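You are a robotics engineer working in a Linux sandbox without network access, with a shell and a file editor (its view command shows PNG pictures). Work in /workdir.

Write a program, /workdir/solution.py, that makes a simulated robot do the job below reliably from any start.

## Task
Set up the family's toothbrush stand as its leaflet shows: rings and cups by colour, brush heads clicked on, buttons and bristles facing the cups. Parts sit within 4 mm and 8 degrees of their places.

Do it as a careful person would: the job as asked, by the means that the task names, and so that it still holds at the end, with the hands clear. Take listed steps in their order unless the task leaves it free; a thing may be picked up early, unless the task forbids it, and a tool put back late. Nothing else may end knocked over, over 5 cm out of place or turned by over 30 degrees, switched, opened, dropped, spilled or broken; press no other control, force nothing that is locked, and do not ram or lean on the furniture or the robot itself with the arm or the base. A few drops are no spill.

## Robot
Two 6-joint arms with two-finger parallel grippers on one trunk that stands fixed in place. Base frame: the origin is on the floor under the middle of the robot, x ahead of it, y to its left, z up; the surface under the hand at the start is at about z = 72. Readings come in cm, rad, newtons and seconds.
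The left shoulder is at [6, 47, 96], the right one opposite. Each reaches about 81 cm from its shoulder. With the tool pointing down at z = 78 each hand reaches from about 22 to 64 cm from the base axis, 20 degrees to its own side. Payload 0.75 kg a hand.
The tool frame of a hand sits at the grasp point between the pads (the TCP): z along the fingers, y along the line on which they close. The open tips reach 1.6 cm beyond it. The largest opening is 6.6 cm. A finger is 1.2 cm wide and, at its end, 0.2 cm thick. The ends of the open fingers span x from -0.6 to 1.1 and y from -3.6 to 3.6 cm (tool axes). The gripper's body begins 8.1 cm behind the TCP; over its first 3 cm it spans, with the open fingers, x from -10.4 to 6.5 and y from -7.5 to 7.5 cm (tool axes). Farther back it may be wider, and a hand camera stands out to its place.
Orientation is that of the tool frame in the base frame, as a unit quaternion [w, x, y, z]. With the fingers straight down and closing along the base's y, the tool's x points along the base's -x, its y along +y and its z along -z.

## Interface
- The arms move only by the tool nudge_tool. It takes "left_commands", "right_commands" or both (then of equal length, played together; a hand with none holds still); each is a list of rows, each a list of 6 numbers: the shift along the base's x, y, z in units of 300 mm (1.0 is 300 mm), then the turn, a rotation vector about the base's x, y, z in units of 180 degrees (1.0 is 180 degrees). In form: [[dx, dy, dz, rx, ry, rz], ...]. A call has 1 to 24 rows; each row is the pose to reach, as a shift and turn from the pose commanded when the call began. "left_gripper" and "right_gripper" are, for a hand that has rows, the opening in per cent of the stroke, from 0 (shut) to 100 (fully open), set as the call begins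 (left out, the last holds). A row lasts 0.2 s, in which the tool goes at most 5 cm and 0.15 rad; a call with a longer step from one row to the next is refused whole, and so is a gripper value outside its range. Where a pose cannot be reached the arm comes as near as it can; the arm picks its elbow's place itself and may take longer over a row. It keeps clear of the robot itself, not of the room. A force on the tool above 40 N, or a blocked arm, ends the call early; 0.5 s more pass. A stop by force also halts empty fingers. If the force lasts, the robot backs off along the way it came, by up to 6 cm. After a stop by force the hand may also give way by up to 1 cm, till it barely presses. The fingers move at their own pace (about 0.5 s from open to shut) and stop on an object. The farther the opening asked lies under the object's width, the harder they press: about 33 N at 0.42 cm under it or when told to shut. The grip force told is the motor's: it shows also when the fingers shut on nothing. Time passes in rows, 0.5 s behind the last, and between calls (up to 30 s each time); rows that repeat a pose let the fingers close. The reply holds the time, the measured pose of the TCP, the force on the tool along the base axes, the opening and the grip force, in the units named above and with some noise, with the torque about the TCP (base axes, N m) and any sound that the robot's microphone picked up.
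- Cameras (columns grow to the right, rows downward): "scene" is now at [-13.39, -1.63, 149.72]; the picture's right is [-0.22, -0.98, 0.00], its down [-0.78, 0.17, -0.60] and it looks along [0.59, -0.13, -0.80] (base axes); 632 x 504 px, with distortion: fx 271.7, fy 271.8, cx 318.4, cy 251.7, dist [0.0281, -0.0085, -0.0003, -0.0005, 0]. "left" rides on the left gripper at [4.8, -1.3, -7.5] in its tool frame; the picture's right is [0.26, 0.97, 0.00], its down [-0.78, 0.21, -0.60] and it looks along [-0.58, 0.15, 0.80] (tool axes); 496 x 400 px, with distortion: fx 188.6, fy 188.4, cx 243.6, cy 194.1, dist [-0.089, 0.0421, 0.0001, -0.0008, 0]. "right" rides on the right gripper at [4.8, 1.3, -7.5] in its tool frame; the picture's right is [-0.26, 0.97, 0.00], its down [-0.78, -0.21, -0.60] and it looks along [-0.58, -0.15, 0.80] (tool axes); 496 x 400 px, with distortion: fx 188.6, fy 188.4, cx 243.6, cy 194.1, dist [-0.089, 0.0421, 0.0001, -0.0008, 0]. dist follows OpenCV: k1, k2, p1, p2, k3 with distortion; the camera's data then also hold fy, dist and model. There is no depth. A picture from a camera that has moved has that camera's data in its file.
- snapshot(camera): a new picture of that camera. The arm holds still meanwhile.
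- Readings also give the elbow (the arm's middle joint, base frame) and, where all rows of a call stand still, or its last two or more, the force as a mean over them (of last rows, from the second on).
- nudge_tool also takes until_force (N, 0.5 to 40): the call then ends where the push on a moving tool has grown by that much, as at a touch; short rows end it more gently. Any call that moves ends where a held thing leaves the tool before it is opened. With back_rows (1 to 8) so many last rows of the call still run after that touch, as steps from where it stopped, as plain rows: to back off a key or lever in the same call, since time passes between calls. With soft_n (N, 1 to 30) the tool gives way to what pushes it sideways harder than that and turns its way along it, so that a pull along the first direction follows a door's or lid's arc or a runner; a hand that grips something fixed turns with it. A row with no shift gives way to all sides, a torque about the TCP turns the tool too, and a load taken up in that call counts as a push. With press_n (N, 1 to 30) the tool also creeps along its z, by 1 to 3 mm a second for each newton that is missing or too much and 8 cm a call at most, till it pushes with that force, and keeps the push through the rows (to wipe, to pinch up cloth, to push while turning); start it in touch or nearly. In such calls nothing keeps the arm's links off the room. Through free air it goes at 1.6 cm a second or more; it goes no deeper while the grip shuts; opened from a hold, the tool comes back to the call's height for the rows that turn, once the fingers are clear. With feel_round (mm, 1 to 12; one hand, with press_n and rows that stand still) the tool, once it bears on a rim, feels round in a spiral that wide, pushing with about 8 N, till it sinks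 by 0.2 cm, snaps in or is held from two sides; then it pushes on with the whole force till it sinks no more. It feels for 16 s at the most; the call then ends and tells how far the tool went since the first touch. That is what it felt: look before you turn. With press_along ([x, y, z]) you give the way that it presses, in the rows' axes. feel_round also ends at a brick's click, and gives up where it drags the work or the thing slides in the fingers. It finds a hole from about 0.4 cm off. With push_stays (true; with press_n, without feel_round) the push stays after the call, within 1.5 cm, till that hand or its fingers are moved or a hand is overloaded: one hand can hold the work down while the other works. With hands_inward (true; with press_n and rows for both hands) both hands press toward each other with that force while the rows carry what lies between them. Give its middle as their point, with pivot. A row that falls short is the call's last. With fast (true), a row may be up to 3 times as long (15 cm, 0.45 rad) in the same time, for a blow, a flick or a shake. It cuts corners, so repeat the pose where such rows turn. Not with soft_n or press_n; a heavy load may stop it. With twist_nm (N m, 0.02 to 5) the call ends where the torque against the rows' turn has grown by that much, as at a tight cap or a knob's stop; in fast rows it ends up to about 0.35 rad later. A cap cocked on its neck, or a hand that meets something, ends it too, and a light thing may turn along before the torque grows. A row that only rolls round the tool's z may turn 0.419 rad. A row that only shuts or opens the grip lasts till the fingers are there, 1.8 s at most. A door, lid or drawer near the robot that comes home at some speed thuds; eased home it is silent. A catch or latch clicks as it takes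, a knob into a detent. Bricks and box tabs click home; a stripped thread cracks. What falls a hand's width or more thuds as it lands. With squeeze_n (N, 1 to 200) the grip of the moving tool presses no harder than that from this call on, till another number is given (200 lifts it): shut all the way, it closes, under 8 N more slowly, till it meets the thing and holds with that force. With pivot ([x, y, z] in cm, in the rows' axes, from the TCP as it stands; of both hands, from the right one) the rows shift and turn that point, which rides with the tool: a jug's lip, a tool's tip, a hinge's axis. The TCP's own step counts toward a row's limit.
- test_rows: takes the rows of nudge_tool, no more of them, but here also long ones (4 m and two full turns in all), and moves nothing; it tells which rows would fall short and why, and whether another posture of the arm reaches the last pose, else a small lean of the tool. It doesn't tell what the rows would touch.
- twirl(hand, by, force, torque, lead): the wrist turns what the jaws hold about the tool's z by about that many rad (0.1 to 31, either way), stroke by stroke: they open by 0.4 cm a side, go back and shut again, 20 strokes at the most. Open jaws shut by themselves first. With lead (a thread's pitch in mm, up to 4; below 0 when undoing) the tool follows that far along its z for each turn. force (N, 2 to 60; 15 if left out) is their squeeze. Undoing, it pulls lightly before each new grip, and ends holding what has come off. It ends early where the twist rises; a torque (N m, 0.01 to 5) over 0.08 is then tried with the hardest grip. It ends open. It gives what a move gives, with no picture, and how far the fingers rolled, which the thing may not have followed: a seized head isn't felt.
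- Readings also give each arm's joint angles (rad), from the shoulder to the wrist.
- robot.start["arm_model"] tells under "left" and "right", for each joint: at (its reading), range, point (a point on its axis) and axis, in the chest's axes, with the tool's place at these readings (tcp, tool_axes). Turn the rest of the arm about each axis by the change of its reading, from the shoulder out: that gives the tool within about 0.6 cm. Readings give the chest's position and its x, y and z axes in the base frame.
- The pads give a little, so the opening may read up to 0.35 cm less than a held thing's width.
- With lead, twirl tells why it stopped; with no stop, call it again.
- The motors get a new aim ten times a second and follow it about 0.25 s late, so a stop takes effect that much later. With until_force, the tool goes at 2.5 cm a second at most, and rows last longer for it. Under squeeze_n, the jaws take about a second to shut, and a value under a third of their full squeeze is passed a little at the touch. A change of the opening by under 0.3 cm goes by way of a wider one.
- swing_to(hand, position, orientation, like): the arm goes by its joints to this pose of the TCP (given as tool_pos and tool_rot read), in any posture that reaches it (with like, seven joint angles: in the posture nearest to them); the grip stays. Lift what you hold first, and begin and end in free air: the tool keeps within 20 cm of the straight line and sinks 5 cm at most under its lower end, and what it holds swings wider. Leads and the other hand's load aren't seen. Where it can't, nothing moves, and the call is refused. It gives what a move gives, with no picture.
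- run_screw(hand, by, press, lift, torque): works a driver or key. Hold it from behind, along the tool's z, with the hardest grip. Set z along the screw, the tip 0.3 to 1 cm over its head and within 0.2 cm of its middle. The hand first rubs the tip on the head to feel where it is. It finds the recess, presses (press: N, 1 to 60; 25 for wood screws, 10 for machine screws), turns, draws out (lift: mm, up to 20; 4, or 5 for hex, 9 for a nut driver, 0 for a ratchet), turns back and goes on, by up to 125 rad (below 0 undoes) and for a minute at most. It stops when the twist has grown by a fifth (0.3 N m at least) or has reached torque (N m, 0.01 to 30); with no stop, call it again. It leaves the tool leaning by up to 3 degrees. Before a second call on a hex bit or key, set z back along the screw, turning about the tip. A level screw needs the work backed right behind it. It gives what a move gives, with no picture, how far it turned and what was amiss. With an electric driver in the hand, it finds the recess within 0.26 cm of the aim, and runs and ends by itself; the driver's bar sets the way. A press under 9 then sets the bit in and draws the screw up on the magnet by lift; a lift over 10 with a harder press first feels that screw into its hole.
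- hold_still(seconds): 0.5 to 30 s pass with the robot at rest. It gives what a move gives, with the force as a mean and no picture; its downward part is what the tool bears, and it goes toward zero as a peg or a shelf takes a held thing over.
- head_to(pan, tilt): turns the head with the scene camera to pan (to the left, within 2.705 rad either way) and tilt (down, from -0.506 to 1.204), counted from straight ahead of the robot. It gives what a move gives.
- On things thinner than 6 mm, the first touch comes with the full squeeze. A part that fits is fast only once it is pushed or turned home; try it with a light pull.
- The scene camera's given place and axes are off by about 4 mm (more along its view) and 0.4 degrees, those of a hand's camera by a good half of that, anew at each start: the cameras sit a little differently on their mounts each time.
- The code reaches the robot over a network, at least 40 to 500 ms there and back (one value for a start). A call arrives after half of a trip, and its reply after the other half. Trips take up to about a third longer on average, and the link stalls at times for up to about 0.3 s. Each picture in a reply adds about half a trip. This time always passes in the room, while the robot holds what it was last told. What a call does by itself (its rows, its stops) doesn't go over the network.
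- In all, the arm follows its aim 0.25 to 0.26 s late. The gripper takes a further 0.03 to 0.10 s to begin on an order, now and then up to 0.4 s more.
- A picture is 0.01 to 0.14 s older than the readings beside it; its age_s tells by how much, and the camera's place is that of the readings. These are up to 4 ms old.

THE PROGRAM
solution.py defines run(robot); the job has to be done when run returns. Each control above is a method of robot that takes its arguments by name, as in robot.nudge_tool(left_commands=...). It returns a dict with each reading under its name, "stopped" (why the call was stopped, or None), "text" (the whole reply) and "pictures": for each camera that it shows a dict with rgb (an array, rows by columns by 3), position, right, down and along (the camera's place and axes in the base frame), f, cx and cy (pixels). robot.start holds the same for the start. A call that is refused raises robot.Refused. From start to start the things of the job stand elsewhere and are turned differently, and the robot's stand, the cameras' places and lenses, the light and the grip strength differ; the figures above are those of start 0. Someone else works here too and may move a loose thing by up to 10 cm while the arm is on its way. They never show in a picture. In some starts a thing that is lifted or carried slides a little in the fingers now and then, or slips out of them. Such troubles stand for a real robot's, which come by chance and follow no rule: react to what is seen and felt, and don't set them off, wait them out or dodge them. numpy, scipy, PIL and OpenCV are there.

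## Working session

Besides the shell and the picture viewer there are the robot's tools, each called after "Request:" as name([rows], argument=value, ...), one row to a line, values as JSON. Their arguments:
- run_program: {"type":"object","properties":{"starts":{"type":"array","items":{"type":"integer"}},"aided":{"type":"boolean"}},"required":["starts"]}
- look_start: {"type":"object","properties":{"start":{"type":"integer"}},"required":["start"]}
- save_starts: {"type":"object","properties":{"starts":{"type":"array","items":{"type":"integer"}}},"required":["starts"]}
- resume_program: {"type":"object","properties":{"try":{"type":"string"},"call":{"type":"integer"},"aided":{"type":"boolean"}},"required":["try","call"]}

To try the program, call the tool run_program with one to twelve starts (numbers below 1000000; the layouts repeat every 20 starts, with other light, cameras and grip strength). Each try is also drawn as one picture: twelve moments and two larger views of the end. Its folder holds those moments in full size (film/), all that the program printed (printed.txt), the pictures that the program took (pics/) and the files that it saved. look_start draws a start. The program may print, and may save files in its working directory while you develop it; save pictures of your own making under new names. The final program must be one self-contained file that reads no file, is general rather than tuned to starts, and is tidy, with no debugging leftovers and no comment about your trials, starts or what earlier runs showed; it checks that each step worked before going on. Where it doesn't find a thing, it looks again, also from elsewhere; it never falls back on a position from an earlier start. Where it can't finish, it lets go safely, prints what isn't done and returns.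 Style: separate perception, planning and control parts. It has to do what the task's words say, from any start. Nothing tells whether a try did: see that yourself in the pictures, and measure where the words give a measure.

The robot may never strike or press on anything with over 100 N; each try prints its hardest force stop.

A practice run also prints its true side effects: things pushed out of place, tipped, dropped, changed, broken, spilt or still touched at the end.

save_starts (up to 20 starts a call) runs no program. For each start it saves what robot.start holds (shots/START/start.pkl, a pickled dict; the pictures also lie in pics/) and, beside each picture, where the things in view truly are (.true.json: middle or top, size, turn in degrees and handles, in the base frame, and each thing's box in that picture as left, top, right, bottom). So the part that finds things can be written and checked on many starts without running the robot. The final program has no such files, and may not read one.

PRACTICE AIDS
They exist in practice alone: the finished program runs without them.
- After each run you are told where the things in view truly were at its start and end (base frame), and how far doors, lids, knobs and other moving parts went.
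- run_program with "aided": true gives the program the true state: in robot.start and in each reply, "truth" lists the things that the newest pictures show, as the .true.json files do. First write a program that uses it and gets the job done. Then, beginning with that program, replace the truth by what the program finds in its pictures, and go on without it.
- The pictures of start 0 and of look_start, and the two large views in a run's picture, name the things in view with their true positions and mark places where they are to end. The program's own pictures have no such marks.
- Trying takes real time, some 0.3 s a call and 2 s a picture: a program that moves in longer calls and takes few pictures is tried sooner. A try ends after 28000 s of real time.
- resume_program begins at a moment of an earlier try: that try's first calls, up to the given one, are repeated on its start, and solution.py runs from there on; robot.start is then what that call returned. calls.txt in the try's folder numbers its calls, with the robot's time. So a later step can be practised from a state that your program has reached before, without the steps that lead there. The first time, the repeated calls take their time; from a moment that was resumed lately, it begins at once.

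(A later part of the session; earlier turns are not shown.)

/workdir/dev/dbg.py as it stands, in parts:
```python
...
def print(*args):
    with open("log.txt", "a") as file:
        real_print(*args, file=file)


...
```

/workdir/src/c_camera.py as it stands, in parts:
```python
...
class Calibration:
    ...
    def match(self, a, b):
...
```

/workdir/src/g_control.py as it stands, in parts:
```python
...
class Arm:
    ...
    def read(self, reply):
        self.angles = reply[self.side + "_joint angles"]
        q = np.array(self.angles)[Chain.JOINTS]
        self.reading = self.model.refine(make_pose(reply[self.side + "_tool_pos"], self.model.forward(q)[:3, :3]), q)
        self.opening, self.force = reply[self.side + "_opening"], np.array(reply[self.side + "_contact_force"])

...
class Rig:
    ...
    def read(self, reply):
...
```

```bash
cd /workdir && grep -n "^head" runs/020_start34/log.txt | head -3; awk '/^head/{f=1} f' runs/020_start34/log.txt | cut -c1-170 | head -75
```

```text
215:head 1 left final 3.1 h-180 t25 h0 t25 992.6 455
235:head 1 left staged 10.6 h-72 t36 h60 t35 1082.0 498
head 1 left final 3.1 h-180 t25 h0 t25 992.6 455
   seen 0.46 n 59 [ 0.   -0.09 -0.02] lean 0.1 1004.8 463
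   at grasp [ 1.  -1.4  0.8]
   gripped 1.22 1.38 [ 1.  -0.6  0.9] 466
   held 0.65 n 36 spread 0.09 [-0.08  0.12 -0.02] [-0.7 -1.5  0.3] 1.22
   held 0.58 n 33 spread 0.10 [-0.06  0.    0.1 ] [ 0.3 -1.7 -0.1] 1.22
   goal fit 0.55 n 240 spread 0.10 [-0.18  0.17 -0.05] [array([-0.  ,  0.01, -0.  ]), array([-0.  , -0.23,  0.09])]
   held 0.60 n 61 spread 0.05 [ 0.03 -0.    0.08] [ 0.4  2.3 -0.2] 1.22
   hover aside 0.24 above 0.19 lean 2.2 turn 0.2 1044.5 479
   glide 0.8 [ 1.7 -0.8  5.5] [ 1.6 -1.5  0.9]
   glide 0.55 [-0.9  0.1 -2.1] [ 6.2 -3.7  1.2]
   glide 0.3 [ 2.5 -2.   1.4] [-8.6  7.  -0.3]
   glide 0 [ 0.4 -1.  -5. ] [ 4.6 -2.3  1.2]
   down [-0.2 -0.8 -3.9] [ 3.2 -3.7 -0.4] 1053.7 484
   goal fit 0.40 n 462 spread 0.10 [ 0.    0.26 -0.13] [array([ 0.05, -0.07, -0.03]), array([ 0.04, -0.04,  0.12]), array([ 0.02, -0.04, -0.05]), array([-0.1 ,  0.31, -0.
   seat handle 0.41 mark 0.94 n 361 fronts 2 aside 0.29 above -0.02 lean 1.3 turn 0.2 1082.0 498
   goal fit 0.38 n 433 spread 0.12 [-0.27  0.09  0.06] [array([0.04, 0.05, 0.03]), array([-0.08,  0.07,  0.03]), array([-0.05,  0.07,  0.  ]), array([-0.05, -0.18, -0.02]
   seat pink ring 0.52 mark 0.00 n 273 fronts 2 aside 0.07 above -0.10 lean 4.5 turn 0.0 1082.0 498
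   goal fit 0.38 n 433 spread 0.12 [-0.29  0.12  0.06] [array([0.04, 0.05, 0.03]), array([-0.08,  0.07,  0.03]), array([-0.05,  0.07,  0.  ]), array([-0.05, -0.18, -0.02]
   seat head 0.60 mark 0.64 n 253 fronts 2 aside 0.04 above -0.43 lean 1.3 turn -152.4 1082.0 498
head 1 left staged 10.6 h-72 t36 h60 t35 1082.0 498
   presence tuO:4/9
   presence tuO:5/9
   seen 0.51 n 64 [-0.14 -0.2  -0.2 ] lean 1.8 1133.0 510
   at grasp [ 1.4 -0.9  2.1]
   gripped 1.29 1.38 [ 1.1 -0.7  1.7] 514
   held 0.53 n 39 spread 0.08 [-0.03  0.18 -0.04] [-0.4  0.4  0.3] 1.29
   SOUND snap
STOP stopped in row 9 (left hand): the force on the tool passed its limit at 45 N (the readings are from after the stop); the commanded pose is now the measured one []
Setback: the arm was stopped: stopped in row 9 (left hand): the force on the tool passed its limit at 45 N (the readings are from after the stop); the commanded pose is n
   at 1166.2 523
   held 0.41 n 36 spread 0.09 [ 0.03 -0.23  0.02] [ 0.1  0.9 -0. ] 1.23
STOP stopped in row 6 (left hand): the force on the tool passed its limit at 44 N (the readings are from after the stop); the commanded pose is now the measured one []
Setback: the arm was stopped: stopped in row 6 (left hand): the force on the tool passed its limit at 44 N (the readings are from after the stop); the commanded pose is n
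   at 1172.7 527
   held 0.32 n 30 spread 0.17 [-0.22  0.14 -0.37] [-2.8  3.8  2.3] 1.27
STOP stopped in row 6 (left hand): the force on the tool passed its limit at 47 N (the readings are from after the stop); the commanded pose is now the measured one []
Setback: the arm was stopped: stopped in row 6 (left hand): the force on the tool passed its limit at 47 N (the readings are from after the stop); the commanded pose is n
   at 1179.2 531
Traceback (most recent call last):
  File "solution.py", line 2330, in attempt
    action(*arguments)
    ~~~~~~^^^^^^^^^^^^
  File "solution.py", line 2285, in carry_on
    self.put(plan)
    ~~~~~~~~^^^^^^
  File "solution.py", line 2270, in put
    (self.place if plan.final else self.set_down)(plan)
    ~~~~~~~~~~~~~~~~~~~~~~~~~~~~~~~~~~~~~~~~~~~~~^^^^^^
  File "solution.py", line 2190, in set_down
    self.mover.go_to(arm, shifted(tool_for(arm, plan.goal, plan.goal @ plan.place.grasp), UP * 2.5))
    ~~~~~~~~~~~~~~~~^^^^^^^^^^^^^^^^^^^^^^^^^^^^^^^^^^^^^^^^^^^^^^^^^^^^^^^^^^^^^^^^^^^^^^^^^^^^^^^^
  File "solution.py", line 1979, in go_to
    self.go(arm, arm.chain.solve(tool))
    ~~~~~~~^^^^^^^^^^^^^^^^^^^^^^^^^^^^
  File "solution.py", line 1975, in go
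    if not np.isfinite(goal).all() or not self.visit(arm, [goal]):
                                          ~~~~~~~~~~^^^^^^^^^^^^^
  File "solution.py", line 1970, in visit
    self.rig.travel({arm: waypoints}, pace)
    ~~~~~~~~~~~~~~~^^^^^^^^^^^^^^^^^^^^^^^^
  File "solution.py", line 1880, in travel
    self.send(aims)
    ~~~~~~~~~^^^^^^
  File "solution.py", line 1856, in send
    raise Doubt(f"the arm was stopped: {reply['stopped'] or 'out of reach'}")
<run_path>.Doubt: the arm was stopped: stopped in row 6 (left hand): the force on the tool passed its limit at 47 N (the readings are from after the stop); the commanded 

During handling of the above exception, another exception occurred:

Traceback (most recent call last):
  File "solution.py", line 2484, in run
    real_run(recorder)
    ~~~~~~~~^^^^^^^^^^
  File "solution.py", line 2422, in run
```

```bash
cd /workdir && for s in 34 32 33 30 36 38; do echo "== $s"; awk '/^Traceback/{exit} /study|^head/{f=1} f' runs/020_start$s/log.txt | grep "^[a-zA-Z]\|study\|roll\|SOUND\|seat head" | grep -v "^STOP" | cut -c1-125 | head -14; done
```

```text
== 34
   study 0.46 mark 0.11 views 2 [-0.02 -0.07 -0.02] yaw 0.0 -> 0.0 992.6 455
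head 1 left final 3.1 h-180 t25 h0 t25 992.6 455
   seat head 0.60 mark 0.64 n 253 fronts 2 aside 0.04 above -0.43 lean 1.3 turn -152.4 1082.0 498
head 1 left staged 10.6 h-72 t36 h60 t35 1082.0 498
   SOUND snap
Setback: the arm was stopped: stopped in row 9 (left hand): the force on the tool passed its limit at 45 N (the readings are 
Setback: the arm was stopped: stopped in row 6 (left hand): the force on the tool passed its limit at 44 N (the readings are 
Setback: the arm was stopped: stopped in row 6 (left hand): the force on the tool passed its limit at 47 N (the readings are 
== 32
   study 0.58 mark 0.12 views 2 [ 0.05  0.   -0.02] yaw 0.0 -> -0.0 975.5 468
head 1 left final 5.6 h180 t35 h1 t35 975.5 468
Setback: the head wasn't gripped.
   study 0.53 mark 0.12 views 2 [-0.02 -0.02 -0.01] yaw -0.0 -> -0.0 1012.7 489
head 1 left final 10.6 h180 t35 h1 t35 1012.7 489
   seat head 0.65 mark 0.80 n 255 fronts 2 aside 0.03 above -0.39 lean 0.5 turn 144.1 1104.1 538
head 1 left staged 10.3 h4 t42 h-160 t42 1104.1 538
   SOUND snap
Setback: the arm was stopped: stopped in row 10 (left hand): the force on the tool passed its limit at 48 N (the readings are
Setback: the arm was stopped: stopped in row 6 (left hand): the force on the tool passed its limit at 48 N (the readings are 
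Setback: the arm was stopped: stopped in row 6 (left hand): the force on the tool passed its limit at 49 N (the readings are 
Setback: the arm was stopped: stopped in row 6 (left hand): the force on the tool passed its limit at 45 N (the readings are 
Setback: the arm was stopped: stopped in row 14 (left hand): the force on the tool passed its limit at 40 N (the readings are
   SOUND thud
== 33
   study 0.51 mark 0.11 views 2 [-0.05 -0.   -0.  ] yaw 0.0 -> 0.0 1197.3 613
head 1 left final 1.2 h-180 t25 h2 t25 1197.3 613
   seat head 0.59 mark 0.49 n 252 fronts 2 aside 0.10 above -0.20 lean 1.4 turn -158.8 1278.5 659
head 1 left staged 8.5 h-27 t26 h112 t25 1278.5 659
   SOUND snap
Setback: the arm was stopped: stopped in row 8 (left hand): the force on the tool passed its limit at 46 N (the readings are 
Setback: the arm was stopped: stopped in row 5 (left hand): the force on the tool passed its limit at 62 N (the readings are 
Setback: the arm was stopped: stopped in row 5 (left hand): the force on the tool passed its limit at 58 N (the readings are 
Setback: the arm was stopped: stopped in row 5 (left hand): the force on the tool passed its limit at 54 N (the readings are 
Setback: the arm was stopped: stopped in row 8 (left hand): the force on the tool passed its limit at 41 N (the readings are 
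   study 0.70 mark 0.61 views 2 [-0.02  0.09  0.03] yaw -131.8 -> -132.3 1477.1 745
head 1 left final 1.5 h38 t25 h-8 t25 1477.1 745
   roll 1.3
   roll 2.2
== 30
   study 0.64 mark 0.13 views 2 [-0.07 -0.13 -0.05] yaw 0.0 -> 0.0 907.1 453
head 1 left final 2.7 h180 t35 h-0 t35 907.1 453
   seat head 0.66 mark 0.69 n 255 fronts 2 aside 0.03 above 0.16 lean 1.9 turn 146.7 992.4 497
head 1 left staged 12.4 h6 t35 h-160 t35 992.4 497
   study 0.63 mark 0.63 views 2 [ 0.08  0.12 -0.  ] yaw 159.6 -> 166.3 1079.1 534
head 1 left final 4.9 h-4 t35 h10 t35 1079.1 534
   roll 0.5
   roll -0.1
   roll 1.2
   roll -1.3
   roll -1.3
   roll 2.1
   roll -0.5
   roll -1.3
== 36
   study 0.60 mark 0.53 views 2 [0.08 0.05 0.01] yaw 154.8 -> 153.0 1047.2 575
head 1 left final 9.8 h-57 t25 h-30 t25 1047.2 575
   roll -1.9
   roll -1.8
   roll -1.8
   roll -0.7
Setback: a straight move is out of reach.
   roll 0.3
   roll 1.7
   study 0.74 mark 0.68 views 2 [-0.01  0.01 -0.04] yaw 159.8 -> 161.6 1132.4 621
head 1 left final 2.0 h-18 t42 h-0 t42 1132.4 621
   roll -2.7
   roll -3.7
   roll -2.3
== 38
   study 0.60 mark 0.12 views 2 [-0.15 -0.06 -0.04] yaw 0.0 -> 0.0 816.5 393
head 1 left final 7.9 h-180 t35 h2 t35 816.5 393
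   seat head 0.67 mark 0.64 n 255 fronts 2 aside 0.03 above -0.05 lean 2.0 turn 141.5 898.5 437
head 1 left staged 12.6 h-6 t40 h-168 t42 898.5 437
   study 0.51 mark 0.68 views 2 [0.01 0.04 0.03] yaw 162.1 -> 174.2 985.0 473
head 1 left final 2.2 h-16 t35 h-8 t35 985.0 473
   roll -1.5
   roll 0.1
   roll 0.6
   roll -0.5
   roll 1.0
   roll -0.4
   roll 1.9
   roll -0.3
```

```bash
cd /workdir && for s in 23 26 29 30 31 32 33 34 35 36 37 38; do echo "== $s"; grep "cand head" runs/020_start$s/log.txt | head -5 | cut -c8-100; done 2>&1 | head -75; ls -la /tmp/held.pkl /tmp/src_019 /tmp/src_020 2>&1 | head -5; ls runs/019_start0; ls shots/0 shots/0/pics
```

```text
== 23
head 0.61 sup 0.62 mark 0.16 n 419 lean 0 [38.5 -4.4 73.2]
head 0.60 sup 0.53 mark 0.24 n 361 lean 1 [38.4 16.7 73.2]
head 0.57 sup 0.70 mark 0.20 n 381 lean 0 [38.4  9.7 73.2]
head 0.55 sup 0.69 mark 0.26 n 415 lean 0 [38.5  2.7 73.2]
== 26
head 0.57 sup 0.69 mark 0.21 n 362 lean 0 [39.4 14.3 73.2]
head 0.57 sup 0.63 mark 0.27 n 427 lean 1 [39.5  0.3 73.2]
head 0.54 sup 0.60 mark 0.17 n 356 lean 1 [39.4 21.3 73.2]
head 0.53 sup 0.66 mark 0.20 n 415 lean 0 [39.4  7.3 73.2]
== 29
head 0.56 sup 0.63 mark 0.17 n 386 lean 0 [ 43.8 -13.9  72.7]
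head 0.54 sup 0.54 mark 0.30 n 406 lean 1 [43.5  7.1 72.8]
head 0.51 sup 0.61 mark 0.25 n 426 lean 1 [43.6  0.1 72.7]
head 0.50 sup 0.57 mark 0.28 n 415 lean 0 [43.7 -6.9 72.7]
head 0.43 sup 0.11 mark 0.00 n 444 lean 0 [ 81.  -16.3  71.7]
== 30
head 0.58 sup 0.46 mark 0.30 n 381 lean 1 [38.  11.7 72.9]
head 0.54 sup 0.63 mark 0.24 n 421 lean 0 [38.   4.7 72.8]
head 0.54 sup 0.64 mark 0.26 n 421 lean 0 [38.  -2.3 72.9]
head 0.52 sup 0.57 mark 0.23 n 408 lean 0 [38.  -9.3 72.9]
head 0.49 sup 0.15 mark 0.13 n 417 lean 0 [35.2  8.4 72.9]
== 31
head 0.62 sup 0.62 mark 0.20 n 426 lean 0 [38.5  1.  73. ]
head 0.60 sup 0.59 mark 0.23 n 375 lean 0 [38.4 22.  73. ]
head 0.58 sup 0.68 mark 0.17 n 366 lean 0 [38.4 15.  73.1]
head 0.58 sup 0.68 mark 0.33 n 412 lean 0 [38.5  8.  73.1]
head 0.45 sup 0.17 mark 0.00 n 452 lean 0 [81.5 35.8 72.2]
== 32
head 0.65 sup 0.68 mark 0.21 n 411 lean 1 [38.7 -9.4 73.3]
head 0.59 sup 0.48 mark 0.26 n 393 lean 0 [38.8 11.6 73.2]
head 0.56 sup 0.68 mark 0.21 n 419 lean 1 [38.7 -2.4 73.3]
head 0.55 sup 0.64 mark 0.20 n 420 lean 0 [38.8  4.6 73.2]
head 0.53 sup 0.19 mark 0.11 n 388 lean 1 [37.1  6.  73.3]
== 33
head 0.62 sup 0.45 mark 0.17 n 377 lean 1 [38.4 21.2 73.4]
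head 0.58 sup 0.62 mark 0.31 n 420 lean 1 [38.4  7.2 73.4]
head 0.57 sup 0.62 mark 0.18 n 403 lean 1 [38.4  0.3 73.3]
head 0.57 sup 0.51 mark 0.12 n 376 lean 1 [38.4 14.2 73.4]
head 0.59 sup 0.38 mark 0.18 n 357 lean 0 [38.4 21.2 73.4]
== 34
head 0.58 sup 0.41 mark 0.24 n 355 lean 0 [39.  16.6 73.1]
head 0.57 sup 0.21 mark 0.00 n 437 lean 1 [ 67.9 -20.3  72.2]
head 0.52 sup 0.62 mark 0.33 n 413 lean 0 [39.   2.6 73.1]
head 0.57 sup 0.21 mark 0.00 n 437 lean 1 [ 67.9 -20.3  72.2]
head 0.51 sup 0.62 mark 0.24 n 394 lean 0 [39.   9.6 73.1]
== 35
head 0.56 sup 0.56 mark 0.12 n 408 lean 1 [43.8 -4.4 72.7]
head 0.53 sup 0.61 mark 0.24 n 389 lean 0 [43.8 16.6 72.7]
head 0.52 sup 0.59 mark 0.14 n 412 lean 0 [43.8  9.7 72.7]
head 0.49 sup 0.62 mark 0.18 n 426 lean 0 [43.8  2.6 72.8]
== 36
head 0.63 sup 0.58 mark 0.29 n 392 lean 0 [38.6 11.4 72.9]
head 0.61 sup 0.64 mark 0.22 n 409 lean 0 [38.6 -9.6 72.8]
head 0.57 sup 0.69 mark 0.24 n 404 lean 0 [38.6 -2.6 72.9]
head 0.55 sup 0.66 mark 0.16 n 414 lean 0 [38.6  4.4 72.9]
== 37
head 0.60 sup 0.67 mark 0.19 n 354 lean 1 [ 39.  -14.2  73.2]
head 0.57 sup 0.66 mark 0.11 n 418 lean 1 [38.9  6.8 73.2]
head 0.53 sup 0.63 mark 0.24 n 419 lean 0 [39.  -7.2 73.2]
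head 0.53 sup 0.62 mark 0.20 n 425 lean 1 [38.9 -0.2 73.2]
head 0.46 sup 0.12 mark 0.00 n 454 lean 0 [ 81.7 -26.   72.2]
== 38
head 0.59 sup 0.63 mark 0.21 n 401 lean 0 [38.7 -9.9 72.9]
head 0.56 sup 0.51 mark 0.28 n 382 lean 0 [38.8 11.1 72.9]
head 0.55 sup 0.60 mark 0.19 n 421 lean 1 [38.7 -2.9 72.9]
head 0.52 sup 0.63 mark 0.19 n 419 lean 0 [38.7  4.1 73. ]
head 0.45 sup 0.04 mark 0.00 n 444 lean 0 [ 17.6 -57.4  72. ]
ls: cannot access '/tmp/held.pkl': No such file or directory
/tmp/src_019:
total 144
drwxr-xr-x 2 agent agent  4096 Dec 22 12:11 .
drwxrwxrwt 8 root  root   4096 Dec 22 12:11 ..
calls.txt
dumps.pkl
film.png
log.txt
printed.txt
solution.py
shots/0:
pics
start.pkl

shots/0/pics:
000_left.json
000_left.png
000_left.true.json
000_right.json
000_right.png
000_right.true.json
000_scene.json
000_scene.png
000_scene.true.json
```

```bash
cd /workdir && find runs -name log.pkl -size +1k | xargs ls -la | awk '{print $5, $9}' | tr '\n' ' '; echo; for s in 23 26 29 31 35 37; do echo "== $s"; awk '/^Traceback/{exit} 1' runs/020_start$s/log.txt | grep "^[a-zA-Z]\|study\|SOUND" | grep -v "^STOP\|^stand" | cut -c1-95 | awk '{ if ($0 ~ /^Setback|study|SOUND|^head|^adjust|^Not|^The/) print; else printf "%s%s%s ", substr($1,1,2), substr($2,1,2), ($0 ~ /staged/ ? "*" : "") }'; done
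```

```text
5198675 runs/003_start0/log.pkl 29652242 runs/004_start0/log.pkl 29652244 runs/004_start5/log.pkl 29652160 runs/004_start6/log.pkl 29652198 runs/004_start8/log.pkl 17996919 runs/005_start0/log.pkl 5016551 runs/007_start0/log.pkl 5064423 runs/007_start11/log.pkl 5048647 runs/007_start14/log.pkl 4951672 runs/007_start6/log.pkl 6823873 runs/008_start11/log.pkl 6799513 runs/008_start14/log.pkl 1478594 runs/009_start2/log.pkl 1393031 runs/010_start2/log.pkl 6677185 runs/011_start1/log.pkl 6614981 runs/011_start13/log.pkl 6664943 runs/011_start14/log.pkl 6673016 runs/011_start17/log.pkl 6492055 runs/011_start3/log.pkl 6486278 runs/011_start5/log.pkl 6663026 runs/011_start7/log.pkl 6544900 runs/011_start9/log.pkl 10357041 runs/012_start0/log.pkl 11694553 runs/012_start1/log.pkl 11445679 runs/012_start2/log.pkl 7944496 runs/012_start7/log.pkl 1275875 runs/013_start2/log.pkl 9066051 runs/014_start2/log.pkl 31394604 runs/015_start2/log.pkl 1145802 runs/016_start0/log.pkl 37584497 runs/017_start0/log.pkl 11659772 runs/018_start11/log.pkl 10920451 runs/018_start13/log.pkl 13772974 runs/018_start14/log.pkl 11239735 runs/018_start25/log.pkl 10841488 runs/018_start4/log.pkl 12682332 runs/018_start46/log.pkl 
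== 23
ha1 ha2 ha0* ha0 Setback: the handle has moved.
ha0 ha3 piri* piri grri blri yeri* yeri    study 0.53 mark 0.12 views 2 [ 0.12 -0.1  -0.03] yaw 0.0 -> -0.0 1098.0 497
head 1 left final 2.5 h180 t25 h1 t25 1098.0 497
head 1 left staged 6.0 h-79 t36 h63 t35 1207.3 552
   study 0.59 mark 0.43 views 2 [ 0.17  0.35 -0.05] yaw 163.2 -> 167.3 1308.3 589
head 1 left final 1.3 h-7 t35 h13 t35 1308.3 589
   SOUND snap
   study 0.61 mark 0.11 views 2 [ 0.09 -0.14 -0.06] yaw 0.0 -> -0.0 1423.7 646
head 2 left final 6.1 h170 t43 h-13 t42 1423.7 646
   SOUND thud
head 2 left staged 17.3 h-12 t43 h-153 t42 1518.5 693
Setback: the head wasn't gripped.
head 2 left staged 20.1 h168 t41F h27 t35F 1560.6 707
Setback: the head wasn't gripped.
head 2 left staged 21.6 h-23 t40 h-163 t35 1614.3 727
Setback: the head wasn't gripped.
head 2 left staged 23.5 h7 t65 h-133 t58 1672.4 746
Setback: the head wasn't gripped.
head 2 left staged 26.8 h168 t39F h27 t35F 1708.3 760
Setback: the head wasn't gripped.
head 2 left staged 29.5 h-22 t39 h-163 t35 1758.0 779
Setback: the head wasn't gripped.
head 2 left staged 28.7 h127 t29F h-13 t25F 1811.6 799
Setback: the head has moved.
head 2 left staged 28.9 h167 t43F h27 t35F 1850.9 813
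Setback: the head wasn't gripped.
== 26
ha1 ha2 ha0* ha0 ha3 piri grri Setback: the yellow cup isn't seen where it was.
grri blri yeri    study 0.49 mark 0.11 views 2 [-0.26 -0.27 -0.07] yaw 0.0 -> -0.0 931.5 494
head 1 left final 1.5 h-180 t26 h-2 t25 931.5 494
head 1 left staged 5.8 h-77 t36 h60 t35 1014.9 538
   study 0.75 mark 0.60 views 2 [ 0.19  0.05 -0.02] yaw 160.3 -> 160.9 1114.0 575
head 1 left final 1.4 h-9 t35 h10 t35 1114.0 575
   SOUND snap
   study 0.60 mark 0.11 views 2 [ 0.03 -0.11 -0.04] yaw 0.0 -> 0.0 1211.1 628
head 2 left final 3.3 h-180 t43 h0 t42 1211.1 628
head 2 left staged 11.7 h-0 t41 h-161 t42 1288.8 671
   study 0.75 mark 0.64 views 2 [-0.01  0.15 -0.04] yaw 159.2 -> 173.6 1359.0 703
head 2 left final 1.7 h-6 t42 h-1 t42 1359.0 703
   SOUND snap
   study 0.63 mark 0.10 views 1 [ 0.07 -0.38 -0.01] yaw -0.0 -> -0.0 1470.3 771
head 0 left final 2.5 h180 t15 h1 t15 1470.3 771
   study 0.61 mark 0.88 views 1 [ 0.28 -0.24  0.12] yaw 57.6 -> 40.9 1574.2 826
head 0 left final 6.9 h-109 t45 h31 t42 1574.2 826
   SOUND snap
head 3 left staged 11.6 h-120 t25 h40 t25 1682.8 894
   study 0.66 mark 0.09 views 2 [ 0.1  -0.02 -0.01] yaw 160.4 -> 160.4 1762.3 930
head 3 right final 4.1 h0 t42 h20 t42 1762.3 930
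head 3 left staged 16.3 h-18 t50 h-170 t50 1845.5 974
   study 0.71 mark 0.59 views 2 [-0.14  0.18 -0.01] yaw -160.3 -> -158.5 1934.0 1009
head 3 left final 5.1 h2 t50 h-20 t50 1934.0 1009
   SOUND snap
ortu* ortu picu grcu blcu* blcu yecu The stand is set up.
== 29
ha1 Setback: the handle has moved.
ha1 ha2 ha0 ha3 piri grri blri yeri    study 0.51 mark 0.65 views 2 [ 0.18  0.03 -0.04] yaw 152.5 -> 151.6 803.7 437
head 1 left final 14.0 h-108 t58 h-76 t58 803.7 437
   SOUND snap
head 2 right staged 6.2 h180 t0 h-19 t0 893.5 485
   study 0.50 mark 0.31 views 2 [-0.12  0.06  0.02] yaw 160.6 -> 48.8 967.2 518
head 2 right final 1.7 h-9 t42 h11 t42 967.2 518
head 2 right staged 10.2 h52 t39 h149 t35 1036.7 559
   study 0.45 mark 0.65 views 2 [ 0.08 -0.06  0.  ] yaw 159.3 -> 153.3 1128.5 592
head 2 right final 2.7 h-17 t42 h9 t42 1128.5 592
   SOUND snap
head 0 left staged 14.1 h-110 t25 h51 t25 1209.0 643
   study 0.57 mark 0.12 views 2 [ 0.26 -0.02 -0.03] yaw 161.3 -> 161.3 1291.6 680
head 0 left final 5.6 h-69 t35 h-49 t35 1291.6 680
head 0 left staged 8.9 h-66 t43 h31 t42 1368.5 724
   study 0.52 mark 0.59 views 2 [ 0.08 -0.09  0.02] yaw 120.8 -> 119.6 1448.0 758
head 0 left final 2.6 h-70 t42 h-9 t42 1448.0 758
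   SOUND snap
   study 0.73 mark 0.10 views 1 [-0.12  0.14 -0.02] yaw 0.0 -> 0.0 1543.1 811
head 3 right final 13.0 h160 t35 h-19 t35 1543.1 811
   study 0.58 mark 0.72 views 1 [-0.07  0.13  0.14] yaw -61.2 -> -11.1 1636.1 862
head 3 right staged 7.4 h-11 t34 h159 t35 1636.1 862
   SOUND snap
Setback: the arm was stopped: stopped in row 9 (right hand): the force on the tool passed its l
Setback: the arm was stopped: stopped in row 6 (right hand): the force on the tool passed its l
Setback: the arm was stopped: stopped in row 6 (right hand): the force on the tool passed its l
Setback: there is no room to put the head down.
Setback: the arm was stopped: stopped in row 14 (right hand): the force on the tool passed its 
   study 0.66 mark 0.78 views 2 [ 0.05 -0.04  0.02] yaw 167.1 -> 161.7 1795.1 946
head 3 right final 0.4 h-18 t42 h1 t42 1795.1 946
Setback: the head doesn't go into its place.
   SOUND thud
Setback: the handle isn't seen in its place.
Setback: no grasp is found for the handle.
== 31
ha1 adjust handle 1 left 0.5 by -6.0 h-64 t35 201.8 104
ha2 ha0* ha0 ha3 piri grri blri yeri* yeri    study 0.67 mark 0.11 views 2 [ 0.09 -0.09 -0.07] yaw 0.0 -> 0.0 1142.3 550
head 1 left final 1.0 h-180 t25 h-0 t25 1142.3 550
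   study 0.00 mark 0.00 views 0 [0. 0. 0.] yaw 23.0 -> 23.0 1236.1 597
head 1 left final 8.9 h-107 t51 h48 t50 1236.1 597
   SOUND thud
Setback: the handle isn't seen in its place.
Setback: a handle isn't found.
Setback: a handle isn't found.
Setback: a handle isn't found.
   study 0.76 mark 0.51 views 2 [-0.02 -0.04 -0.02] yaw -131.5 -> -132.8 1676.0 767
head 2 left final 1.6 h37 t34 h-7 t35 1676.0 767
   SOUND snap
adjust head 2 left 0.9 by -4.0 h-4 t42 1763.3 814
   study 0.69 mark 0.11 views 2 [ 0.   -0.09 -0.04] yaw -0.0 -> -0.0 1820.8 841
head 0 left final 0.8 h-170 t25 h8 t25 1820.8 841
   study 0.00 mark 0.00 views 0 [0. 0. 0.] yaw -38.4 -> -38.4 1914.0 886
head 0 left final 4.3 h52 t34 h-92 t35 1914.0 886
ha0 Setback: no way was found for the left arm.
ha0 Setback: the blue ring isn't seen where it was.
ha0    SOUND snap
Setback: the handle wasn't gripped.
ha0 Setback: the handle wasn't gripped.
ha0 Setback: the handle wasn't gripped.
== 35
ha1 ha2    SOUND thud
Setback: the arm was stopped: stopped in row 9 (left hand): the held thing left the tool; the c
ha2 adjust handle 2 left 8.3 by -4.4 h-25 t50 422.0 205
ha0* ha0 Setback: a handle isn't found.
Setback: a handle isn't found.
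Setback: a handle isn't found.
Setback: a handle isn't found.
piri grri blri head 1 left staged 6.3 h-170 t15 h-10 t15 1242.0 579
   study 0.70 mark 0.08 views 2 [ 0.02 -0.02 -0.01] yaw 159.9 -> 159.9 1321.3 612
head 1 left final 2.9 h-10 t42 h10 t42 1321.3 612
head 1 left staged 10.2 h-42 t33 h89 t35 1406.9 659
   study 0.64 mark 0.55 views 2 [0.14 0.05 0.02] yaw 159.1 -> 159.8 1496.4 693
head 1 left final 2.7 h-10 t42 h9 t42 1496.4 693
   SOUND snap
adjust head 1 left 0.9 by 4.4 h-8 t42 1608.5 760
head 2 left staged 16.6 h180 t1 h-21 t0 1652.2 784
   study 0.62 mark 0.21 views 2 [ 0.07 -0.03  0.02] yaw 159.4 -> 159.4 1731.7 819
head 2 right final 8.3 h-1 t58 h19 t58 1731.7 819
head 2 left staged 15.6 h-28 t52 h-0 t50 1822.6 862
   study 0.73 mark 0.79 views 2 [ 0.01 -0.14  0.01] yaw 79.8 -> 74.5 1913.5 895
head 2 left final 7.1 h-115 t58 h-10 t58 1913.5 895
   SOUND snap
   study 0.59 mark 0.13 views 2 [-0.1  -0.06 -0.02] yaw -0.0 -> -0.0 2039.7 961
head 0 left final 2.7 h180 t26 h-1 t25 2039.7 961
head 0 left staged 7.0 h10 t33 h-151 t35 2139.8 1010
   study 0.69 mark 0.55 views 2 [0.05 0.18 0.01] yaw 158.8 -> 170.2 2219.5 1042
head 0 left final 0.8 h0 t42 h9 t42 2219.5 1042
   SOUND snap
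ortu* ortu* ortu picu grcu blcu* blcu yecu Not done: the handle of the yellow place.
Not done: the ring of the yellow place.
Not done: the head of the yellow place.
== 37
ha1 Setback: the arm was stopped: stopped in row 6 (left hand): the held thing left the tool; the c
ha1 ha2 ha0* ha0 Setback: the handle has moved.
ha0 Setback: the arm was stopped: out of reach.
ha0 Setback: the handle has moved.
ha0 ha3*    SOUND thud
Setback: the handle isn't seen where it was put.
ha3* ha3* ha3 adjust handle 3 right 0.8 by -5.6 h66 t35 1262.4 604
piri* piri adjust handle 1 left 7.7 by 4.6 h-14 t58 1460.4 692
grri blri yeri    study 0.72 mark 0.62 views 2 [-0.08  0.01 -0.05] yaw -162.2 -> -162.2 1767.1 845
head 1 left final 3.3 h-2 t41 h-19 t42 1767.1 845
   SOUND snap
   study 0.61 mark 0.58 views 2 [-0.01  0.04 -0.03] yaw -148.1 -> -133.6 1888.6 908
head 2 right final 7.6 h66 t25 h17 t25 1888.6 908
   SOUND snap
   study 0.46 mark 0.44 views 2 [ 0.03  0.09 -0.02] yaw 151.4 -> 153.5 1989.5 958
head 0 left final 8.5 h-119 t42 h-89 t42 1989.5 958
adjust head 0 left 0.6 by 5.9 h-5 t45 2100.4 1019
   SOUND snap
   study 0.69 mark 0.11 views 2 [-0.04  0.01 -0.03] yaw -0.0 -> -0.0 2170.8 1056
head 3 right final 1.4 h180 t26 h0 t25 2170.8 1056
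head 3 right staged 7.2 h-19 t26 h160 t25 2252.3 1099
   SOUND snap
Setback: the arm was stopped: stopped in row 7 (right hand): the force on the tool passed its l
Setback: the arm was stopped: stopped in row 7 (right hand): the held thing left the tool; the 
head 3 right staged 54.9 h149 t5F h90 t6F 2387.8 1170
Setback: the head has moved.
head 3 right staged 18.5 h-26 t47 h0 t35F 2431.0 1178
Setback: the head wasn't gripped.
```

```bash
cd /workdir && awk '/^head 1 left final 4.9/{f=1} f' runs/020_start30/log.txt | grep -v "goal fit\|roll" | cut -c1-130 | head -64
```

```text
head 1 left final 4.9 h-4 t35 h10 t35 1079.1 534
   seen 0.60 n 61 [ 0.02  0.03 -0.01] lean 0.0 1090.8 542
   at grasp [-2.1  1.2  0.1]
   gripped 1.29 1.25 [-1.5  0.4  0.3] 546
   held 0.71 n 47 spread 0.15 [-0.06  0.17  0.11] [ 0.8 -3.3 -0.5] 1.29
   held 0.77 n 49 spread 0.09 [ 0.01  0.03 -0.04] [-0.3  0.6  0.2] 1.29
   held 0.63 n 80 spread 0.05 [ 0.07 -0.02 -0.18] [ 0.2  0.8 -0.1] 1.29
   hover aside 0.16 above 0.08 lean 0.9 turn 0.7 1121.8 556
   glide 0.8 [ 1.1 -0.7  4.8] [ 4.2 -3.4  1.2]
   glide 0.55 [ 2.5 -0.5  3.8] [ 1.3 -1.1  2.9]
   glide 0.3 [-0.4  0.5 -3.2] [ 4.7 -3.8  1.5]
   glide 0 [  0.7   0.4 -15.3] [ 8.5 -8.6  3.1]
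   down [ 1.1 -1.4  6.6] [-3.1  3.1 -0.7] 1130.2 561
   held 0.54 n 86 spread 0.13 [-0.04  0.03  0.11] [-0.2  1.3  0.1] 1.29
   hover aside 0.34 above -0.42 lean 1.3 turn -0.8 1135.1 565
   held 0.51 n 89 spread 0.04 [ 0.66 -0.09  0.09] [-0.3  4.8  0.3] 1.29
   hover aside 0.88 above -0.79 lean 5.3 turn 0.3 1138.5 568
   held 0.55 n 82 spread 0.12 [-0.58  0.04 -0.27] [-0.3 -1.5  0.3] 1.29
   hover aside 0.91 above 0.94 lean 1.6 turn 0.1 1142.7 571
   held 0.61 n 80 spread 0.04 [ 0.    0.01 -0.07] [ 1.  -2.5 -0.7] 1.29
   hover aside 0.46 above 0.43 lean 3.1 turn 0.8 1146.3 574
   glide 0.8 [-0.2 -1.7 -0.9] [ 8.9 -9.3  2.7]
   glide 0.55 [-1.  -0.4  1.6] [ 9.  -9.5  2.5]
   glide 0.3 [-0.1 -0.   3.8] [ 6.8 -7.6  5.3]
   glide 0 [-0.3 -5.   5.6] [ 5.1 -7.3 10.3]
   held 0.72 n 83 spread 0.11 [-0.02  0.02  0.09] [-0.2  1.4  0.2] 1.28
   hover aside 0.49 above 0.11 lean 1.4 turn -0.3 1160.0 583
   held 0.59 n 84 spread 0.04 [ 0.   -0.01  0.04] [-0.2 -0.8  0.1] 1.28
   hover aside 0.62 above 0.12 lean 0.8 turn -0.4 1163.1 586
   held 0.66 n 87 spread 0.10 [ 0.01  0.02 -0.01] [ 0.3  2.7 -0.2] 1.28
   hover aside 0.51 above -0.15 lean 2.9 turn -1.0 1166.5 589
   held 0.67 n 83 spread 0.04 [-0.01 -0.01 -0.03] [-0.1 -1.5  0. ] 1.28
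   hover aside 0.53 above 0.22 lean 1.7 turn -0.1 1170.4 592
   glide 0.8 [ 0.4 -2.   3.4] [ 2.6 -4.   0.7]
   glide 0.55 [ 0.7 -0.5  1.3] [ 4.7 -3.7  1.2]
   glide 0.3 [ 2.  -2.1  2.8] [ 7.2 -7.5  6.1]
   glide 0 [ 0.7 -2.8  4.1] [ 5.3 -5.6  9.5]
   SOUND snap
   again [-0.3 -2.   9.7] [ 4.2 -5.1  9.4]
   held 0.61 n 83 spread 0.10 [0.05 0.01 0.12] [-0.7 -0.5  0.6] 1.28
   hover aside 0.58 above 0.99 lean 1.2 turn 0.1 1184.8 602
   held 0.63 n 87 spread 0.03 [0.01 0.02 0.09] [-0.   0.3  0. ] 1.28
   hover aside 0.63 above 0.18 lean 0.2 turn 0.1 1188.4 605
   held 0.63 n 82 spread 0.11 [-0.03 -0.02 -0.08] [-0.1 -1.8  0.1] 1.28
   hover aside 0.48 above -0.09 lean 2.0 turn 0.3 1191.8 608
   held 0.63 n 82 spread 0.03 [ 0.08  0.01 -0.17] [ 0.1  1.8 -0. ] 1.28
   hover aside 0.59 above 0.37 lean 1.6 turn 0.3 1195.4 611
   glide 0.8 [0.9 1.3 1.6] [ 10.2 -10.3   1.7]
   glide 0.55 [-0.4  1.5  3.6] [-1.  -0.4  3.8]
   glide 0.3 [-0.2 -0.5  6. ] [-7.1  9.3  2.9]
   glide 0 [ 6.2 -3.2  7.4] [ 6.1 -4.9 12.6]
   held 0.68 n 84 spread 0.10 [ 0.09  0.02 -0.04] [-0.5  2.1  0.4] 1.28
   hover aside 0.40 above 0.05 lean 2.2 turn -0.1 1209.0 620
   held 0.67 n 84 spread 0.10 [0.01 0.   0.01] [ 0.   0.3 -0. ] 1.28
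   hover aside 0.24 above -0.17 lean 0.6 turn -0.4 1212.5 623
   glide 0.8 [-0.2  0.7  1.2] [-7.5 10.  -0.5]
   glide 0.55 [ 0.3 -0.5  3.6] [-8.2 10.4 -1. ]
   glide 0.3 [ 0.  -0.8  5.8] [ 7.2 -8.1  4.9]
   glide 0 [ 0.7 -4.7  7.8] [ 5.1 -7.  11.1]
   held 0.59 n 82 spread 0.04 [-0.14 -0.03  0.02] [ 0.2 -0.6 -0.2] 1.28
   hover aside 0.62 above 0.07 lean 0.3 turn -0.7 1223.0 631
   held 0.62 n 84 spread 0.10 [ 0.16  0.   -0.07] [ 0.2  1.9 -0.2] 1.28
   hover aside 0.60 above -0.13 lean 1.8 turn -0.4 1226.3 634
   held 0.65 n 81 spread 0.04 [ 0.   -0.02 -0.01] [ 0.  -0.3 -0. ] 1.28
```

```bash
cd /workdir && for s in 30 36 38; do echo "== $s"; awk '/^Traceback/{exit} 1' runs/020_start$s/log.txt | grep "^[a-zA-Z]\|study\|SOUND" | grep -v "^STOP\|^stand" | cut -c1-75 | awk '{ if ($0 ~ /^Setback|study|SOUND|^head|^adjust|^Not|^The/) print; else printf "%s%s%s ", substr($1,1,2), substr($2,1,2), ($0 ~ /staged/ ? "*" : "") }'; done
```

```text
== 30
ha1 ha2 ha0 ha3 piri grri blri yeri    study 0.64 mark 0.13 views 2 [-0.07 -0.13 -0.05] yaw 0.0 -> 0.0 907.1 45
head 1 left final 2.7 h180 t35 h-0 t35 907.1 453
head 1 left staged 12.4 h6 t35 h-160 t35 992.4 497
   study 0.63 mark 0.63 views 2 [ 0.08  0.12 -0.  ] yaw 159.6 -> 166.3 1079
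head 1 left final 4.9 h-4 t35 h10 t35 1079.1 534
   SOUND snap
Setback: the head doesn't go into its place.
Setback: a straight move is out of reach.
Setback: the head isn't seen where it was put.
   study 0.63 mark 0.58 views 2 [ 0.08  0.08 -0.06] yaw -138.6 -> -134.1 15
head 1 left final 5.0 h-14 t35 h-60 t35 1535.7 814
Setback: the head doesn't go into its place.
Setback: the head doesn't go into its place.
   study 0.67 mark 0.80 views 2 [ 0.04  0.12 -0.06] yaw 159.6 -> 167.8 1965
head 1 left final 4.3 h-2 t42 h10 t42 1965.2 1064
Setback: the head wasn't gripped.
   study 0.65 mark 0.81 views 2 [ 0.04 -0.    0.  ] yaw 167.8 -> 168.1 2004
head 1 left final 5.8 h-92 t36 h-80 t35 2004.2 1085
Setback: the head doesn't go into its place.
Setback: the head doesn't go into its place.
   study 0.68 mark 0.79 views 2 [ 0.02 -0.28 -0.06] yaw 159.6 -> 150.2 2414
head 1 left final 5.2 h-90 t35 h-60 t35 2414.8 1326
Setback: the head doesn't go into its place.
== 36
ha1 ha2 ha0 ha3 Setback: the handle isn't seen in the hand.
Setback: the handle isn't seen in the hand.
Setback: the handle isn't seen where it was put.
Setback: a handle isn't found.
Setback: a handle isn't found.
Setback: no grasp is found for the handle.
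piri grri* grri blri    study 0.60 mark 0.53 views 2 [0.08 0.05 0.01] yaw 154.8 -> 153.0 1047.2 
head 1 left final 9.8 h-57 t25 h-30 t25 1047.2 575
Setback: a straight move is out of reach.
   study 0.74 mark 0.68 views 2 [-0.01  0.01 -0.04] yaw 159.8 -> 161.6 1132
head 1 left final 2.0 h-18 t42 h-0 t42 1132.4 621
   SOUND snap
   study 0.65 mark 0.11 views 2 [-0.05 -0.07 -0.02] yaw -0.0 -> -0.0 1222.0
head 2 right final 9.7 h180 t35 h0 t35 1222.0 673
head 2 right staged 13.2 h-12 t52 h150 t50 1294.3 714
   SOUND snap
Setback: the arm was stopped: stopped in row 11 (right hand): the force on 
Setback: the arm was stopped: stopped in row 6 (right hand): the force on t
== 38
ha1 ha2 ha0 ha3 piri grri blri yeri    study 0.60 mark 0.12 views 2 [-0.15 -0.06 -0.04] yaw 0.0 -> 0.0 816.5 39
head 1 left final 7.9 h-180 t35 h2 t35 816.5 393
head 1 left staged 12.6 h-6 t40 h-168 t42 898.5 437
   study 0.51 mark 0.68 views 2 [0.01 0.04 0.03] yaw 162.1 -> 174.2 985.0 4
head 1 left final 2.2 h-16 t35 h-8 t35 985.0 473
   SOUND snap
head 2 right staged 6.3 h170 t16 h-34 t15 1105.8 550
   study 0.66 mark 0.14 views 2 [ 0.01 -0.05 -0.03] yaw 156.4 -> 156.4 1191
head 2 right final 2.2 h-4 t35 h16 t35 1191.5 588
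head 2 right staged 9.9 h26 t35 h137 t35 1271.5 634
Setback: the head isn't seen where it was put.
   study 0.68 mark 0.58 views 2 [-0.09 -0.   -0.03] yaw 157.1 -> 156.2 1438
head 2 right final 2.6 h-14 t42 h7 t42 1438.0 710
   SOUND snap
   study 0.63 mark 0.09 views 1 [-0.12 -0.11 -0.  ] yaw 0.0 -> 0.0 1529.2 7
head 0 left final 8.1 h-160 t25 h22 t25 1529.2 757
head 0 left staged 8.7 h-71 t35 h61 t35 1617.8 805
   SOUND snap
Setback: the arm was stopped: stopped in row 9 (left hand): the force on th
Setback: the arm was stopped: stopped in row 6 (left hand): the force on th
Setback: the arm was stopped: stopped in row 6 (left hand): the force on th
Setback: the arm was stopped: stopped in row 6 (left hand): the force on th
Setback: the arm was stopped: stopped in row 5 (left hand): the force on th
head 0 left staged 11.5 h-90 t34 h71 t35 1772.5 888
   study 0.79 mark 0.13 views 2 [ 0.05 -0.03  0.01] yaw 160.6 -> 160.6 1878
head 0 left final 3.1 h-19 t25 h1 t25 1878.8 926
   SOUND thud
Setback: the handle isn't seen in its place.
Setback: a handle isn't found.
Setback: a handle isn't found.
```

```bash
cd /workdir && cat > dev/t104.py <<'E'
import re,glob,sys,numpy as np
np.set_printoptions(precision=1,suppress=True,linewidth=170,floatmode='fixed')
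for run in sys.argv[1:]:
    G=[];per={}
    for f in sorted(glob.glob('runs/%s_start*/log.txt'%run)):
        L=open(f).read().split('\n');last='';first=True
        for i,l in enumerate(L):
            if not l.startswith(' ') and not l.startswith('Setback'): last=l;first=True
            if re.match(r'   glide 0\.(75|8) ',l) and i+4<len(L) and 'glide 0 ' in L[i+3]:
                v=np.array([[float(x) for x in re.findall(r'\[(.*?)\]',x)[0].split()] for x in L[i:i+4]])
                kind=[k for k in('handle','head','tube','cup') if k in last]
                if first and kind:G.append((kind[0],v,'down' in L[i+4],'down' in L[i+4] or 'down' in L[i+5]));per.setdefault(f[14:16],[]).append(v)
                first=False
    V=np.array([g[1] for g in G]);print(run,len(V))
    for k in range(4):print(' stage',k,'mean',V[:,k].mean(0),'sd',V[:,k].std(0),'lat rms %.2f'%np.sqrt((V[:,k,:2]**2).sum(1).mean()),'z pct',np.percentile(V[:,k,2],[2,10,50,90]))
    for kind in('handle','head','tube','cup'):
        g=[x for x in G if x[0]==kind];print('  ',kind,len(g),'first try',sum(x[2] for x in g),'with again',sum(x[3] for x in g))
    print('   per start z0,z1,z2:',{k:np.array(v)[:,:3,2].mean(0).round(1).tolist() for k,v in per.items()})
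E
python3 dev/t104.py 019 020
```

```text
019 89
 stage 0 mean [0.7 0.5 4.2] sd [1.3 1.7 1.8] lat rms 2.30 z pct [1.2 2.0 3.8 7.0]
 stage 1 mean [0.8 0.1 2.4] sd [1.3 1.2 2.5] lat rms 1.94 z pct [-1.8 -0.5  2.3  5.5]
 stage 2 mean [ 0.6 -0.2  0.9] sd [1.0 0.9 1.6] lat rms 1.49 z pct [-1.6 -0.8  0.6  2.8]
 stage 3 mean [ 1.0 -0.3 -4.3] sd [1.5 1.3 3.1] lat rms 2.24 z pct [-8.1 -7.5 -5.3  0.8]
   handle 32 first try 18 with again 22
   head 32 first try 21 with again 31
   tube 5 first try 1 with again 2
   cup 20 first try 20 with again 20
   per start z0,z1,z2: {'0/': [3.7, 0.5, 1.3], '11': [4.6, 2.6, 0.4], '14': [3.3, 4.0, 1.0], '19': [2.4, 3.1, 1.4], '2/': [5.1, 1.1, 0.6], '4/': [4.2, 3.1, 1.1], '5/': [4.8, 2.9, 0.6], '8/': [4.2, 3.1, 1.0]}
020 109
 stage 0 mean [0.1 0.1 1.0] sd [1.6 1.3 2.8] lat rms 2.01 z pct [-4.4 -2.4  1.1  4.5]
 stage 1 mean [0.1 0.1 0.5] sd [2.0 1.0 3.4] lat rms 2.21 z pct [-4.8 -1.6  0.7  3.2]
 stage 2 mean [0.2 0.1 0.6] sd [2.1 1.1 3.1] lat rms 2.38 z pct [-3.9 -1.1  0.6  2.9]
 stage 3 mean [ 0.4 -0.0 -5.3] sd [2.0 1.6 5.4] lat rms 2.59 z pct [-15.4 -10.7  -6.2   1.2]
   handle 48 first try 26 with again 37
   head 51 first try 39 with again 45
   tube 2 first try 0 with again 1
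   cup 8 first try 8 with again 8
   per start z0,z1,z2: {'23': [0.2, 0.9, 1.4], '26': [0.7, 0.1, 1.1], '29': [0.2, 2.0, 0.8], '30': [-0.1, 1.3, -0.7], '31': [0.9, -0.2, 0.6], '32': [1.4, -0.8, 0.8], '33': [1.3, 1.3, 0.6], '34': [2.3, -0.1, 1.8], '35': [1.2, 0.6, -0.1], '36': [2.7, 0.7, 2.7], '37': [1.7, -1.2, -1.2], '38': [1.4, 1.2, 0.7]}
```

```bash
cd /workdir && cat >> dev/t104.py <<'E'
    for k in range(4):print('   stage',k,'lat pct',np.percentile(np.linalg.norm(V[:,k,:2],axis=1),[25,50,75,90]),'|z| pct',np.percentile(np.abs(V[:,k,2]),[25,50,75,90]))
    ok=np.array([g[3] for g in G]);print('   ok final lat',np.percentile(np.linalg.norm(V[ok,3,:2],axis=1),[25,50,75,90]),'final z',np.percentile(V[ok,3,2],[0,5,25,50,75]))
    print('   head final z',np.sort([g[1][3,2] for g in G if g[0]=='head']))
E
python3 dev/t104.py 019 020 | grep -v "^ stage\|per start\|first try"; grep -h -A1 "^   down" runs/019_start*/log.txt | grep -B1 "press 4" | grep down | awk '{print $0}' | sed 's/.*down \[\(.*\)\] \[.*/\1/' | awk '{printf "%s ", $NF}'; echo;  grep -h -A8 "^   down" runs/019_start0/log.txt | grep -B1 -A5 "press 4" | cut -c1-140 | head -32
```

```text
019 89
   stage 0 lat pct [1.6 2.1 2.8 3.2] |z| pct [3.1 3.8 5.3 7.0]
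   stage 1 lat pct [1.1 1.6 2.1 2.7] |z| pct [0.7 2.3 4.4 5.5]
   stage 2 lat pct [0.8 1.1 1.6 2.2] |z| pct [0.4 0.9 1.9 3.0]
   stage 3 lat pct [1.0 1.5 2.5 3.7] |z| pct [2.9 5.3 6.7 7.5]
   ok final lat [0.9 1.4 1.9 2.7] final z [-8.8 -8.0 -6.9 -5.8 -4.2]
   head final z [-7.1 -7.0 -6.9 -6.8 -6.7 -6.6 -6.3 -6.1 -5.9 -5.9 -5.7 -5.3 -5.2 -4.9 -4.6 -4.5 -4.3 -4.2 -4.2 -4.0 -4.0 -3.7 -3.6 -3.6 -3.2 -3.0 -2.9 -2.8 -2.7 -2.3 -2.1 -0.3]
020 109
   stage 0 lat pct [0.9 1.5 2.1 2.8] |z| pct [0.9 1.7 2.9 4.7]
   stage 1 lat pct [0.7 1.2 1.8 3.1] |z| pct [0.6 1.2 2.1 3.9]
   stage 2 lat pct [0.6 1.1 2.1 3.2] |z| pct [0.4 1.0 1.8 3.3]
   stage 3 lat pct [0.8 1.6 2.7 4.2] |z| pct [ 3.3  6.2  7.9 10.7]
   ok final lat [0.8 1.3 2.0 2.8] final z [-28.8 -12.6  -8.0  -6.8  -5.0]
   head final z [-22.7 -15.4 -15.3 -12.9 -12.2 -12.2 -11.9 -11.8 -11.2 -10.9 -10.6 -10.5  -9.6  -9.5  -9.0  -8.5  -8.0  -7.9  -7.9  -7.7  -7.5  -7.4  -7.3  -7.1  -6.8  -6.8  -6.7  -6.7
  -6.5  -6.2  -6.2  -6.2  -5.8  -5.4  -5.3  -5.0  -5.0  -4.9  -4.0  -3.3  -3.3  -2.8  -2.4  -2.0  -1.0  -1.0  -0.8   1.2   3.4   4.4   9.9]
1.1 0.5 0.2 -0. -0. -0.9 0.7 1.4 0.1 1.8 0.2 1. -0.3 0.4 3.1 4.3 0.5 2.1 1.5 -0.3 0.1 0.1 1.3 0.2 0.8 -0.1 0.7 -0. 1.4 0.6 2.4 -1.4 
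   down [ 1.9 -2.6  1.1] [-0.9  0.6  0.6] 1185.9 594
   press 4 [-0.5  0.9 -2.3] [-2.7  1.4  4.4] [-0.  2.  1. -0.  2. -1.] False
   press 8 [-0.7  1.8 -6. ] [-0.8  1.   6.9] [-1.  7.  4. -2.  0. -3.] False
   press 12 [-1.1  1.9 -7.7] [ 4.6 -2.6 12.2] [ -3.   7.   8.   7.  -4. -11.] False
   SOUND snap
   press 15 [ -2.    4.1 -11.6] [ 0.  -0.1 12.9] [-3. 12.  9.  1.  3. -4.] True
   goal fit 0.43 n 447 spread 0.10 [0.09 0.   0.06] [array([-0.03, -0.04,  0.04]), array([0.04, 0.08, 0.04]), array([ 0.01, -0.09,  0.03]), 
--
   down [0.9 1.5 0.5] [-0.6 -0.4  0.2] 1302.1 650
   press 4 [-0.9 -1.4 -3.2] [2.5 1.6 3.7] [ 0. -1. 10. -2. -5. -3.] False
   press 8 [-2.3 -1.5 -5.3] [-0.2 -0.5  7.8] [ 0.  3.  8. -2.  2. -3.] False
   press 12 [-2.2 -2.  -6.4] [ 3.5  3.1 11.5] [ 0.  3. 11. -5. -1.  0.] False
   SOUND snap
   press 15 [ -3.2  -2.9 -10.1] [ 2.8  1.4 13.2] [ 1.  5. 16. -7. -3.  1.] True
   goal fit 0.42 n 577 spread 0.10 [-0.01  0.01 -0.07] [array([-0.01,  0.05,  0.  ]), array([-0.09,  0.06,  0.13]), array([-0.  ,  0.06,  0.
--
   down [ 0.8 -0.7  0.2] [-0.2 -1.3 -0.2] 1435.8 715
   press 4 [-0.5  1.1 -3.1] [ 0.4 -0.7  5. ] [  0.  -0.  10.  -2. -10.   2.] False
   press 8 [-2.3  2.2 -4.8] [-4.   1.5  7.8] [ 0.  1.  9. -7.  0.  3.] False
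   SOUND snap
   press 12 [-2.5  2.5 -9.3] [ 0.1 -1.4  9. ] [ 0.  9. 10. -8. -3.  1.] True
   goal fit 0.44 n 531 spread 0.12 [0.11 0.05 0.05] [array([-0.  , -0.14,  0.03]), array([0.11, 0.  , 0.07]), array([-0.01,  0.  ,  0.02]), 
   seat handle 0.49 mark 0.84 n 396 fronts 2 aside 0.27 above -0.06 lean 0.6 turn -1.2 1467.2 732
--
   down [ 1.7  0.6 -0. ] [-1.8 -2.6  2.1] 1556.4 770
   press 4 [-0.9  0.  -3.8] [-0.7 -1.3  4.8] [ 0.  5. -0.  5. -0. -3.] False
   press 8 [-1.2 -0.2 -5.5] [3.3 2.8 9.5] [-0.  5.  5.  5. -3. -1.] False
   SOUND snap
   press 12 [ -2.6  -2.3 -10.1] [-2.  -3.  10.8] [-1.  7. 14.  8. -3.  0.] True
   goal fit 0.48 n 108 spread 0.14 [ 0.04  0.07 -0.02] [array([ 0.  ,  0.03, -0.01]), array([ 0.05,  0.1 , -0.  ]), array([-0.03, -0.07, -0.
   seat handle 0.51 mark 0.94 n 363 fronts 2 aside 0.15 above -0.01 lean 0.8 turn 1.0 1585.7 787
```

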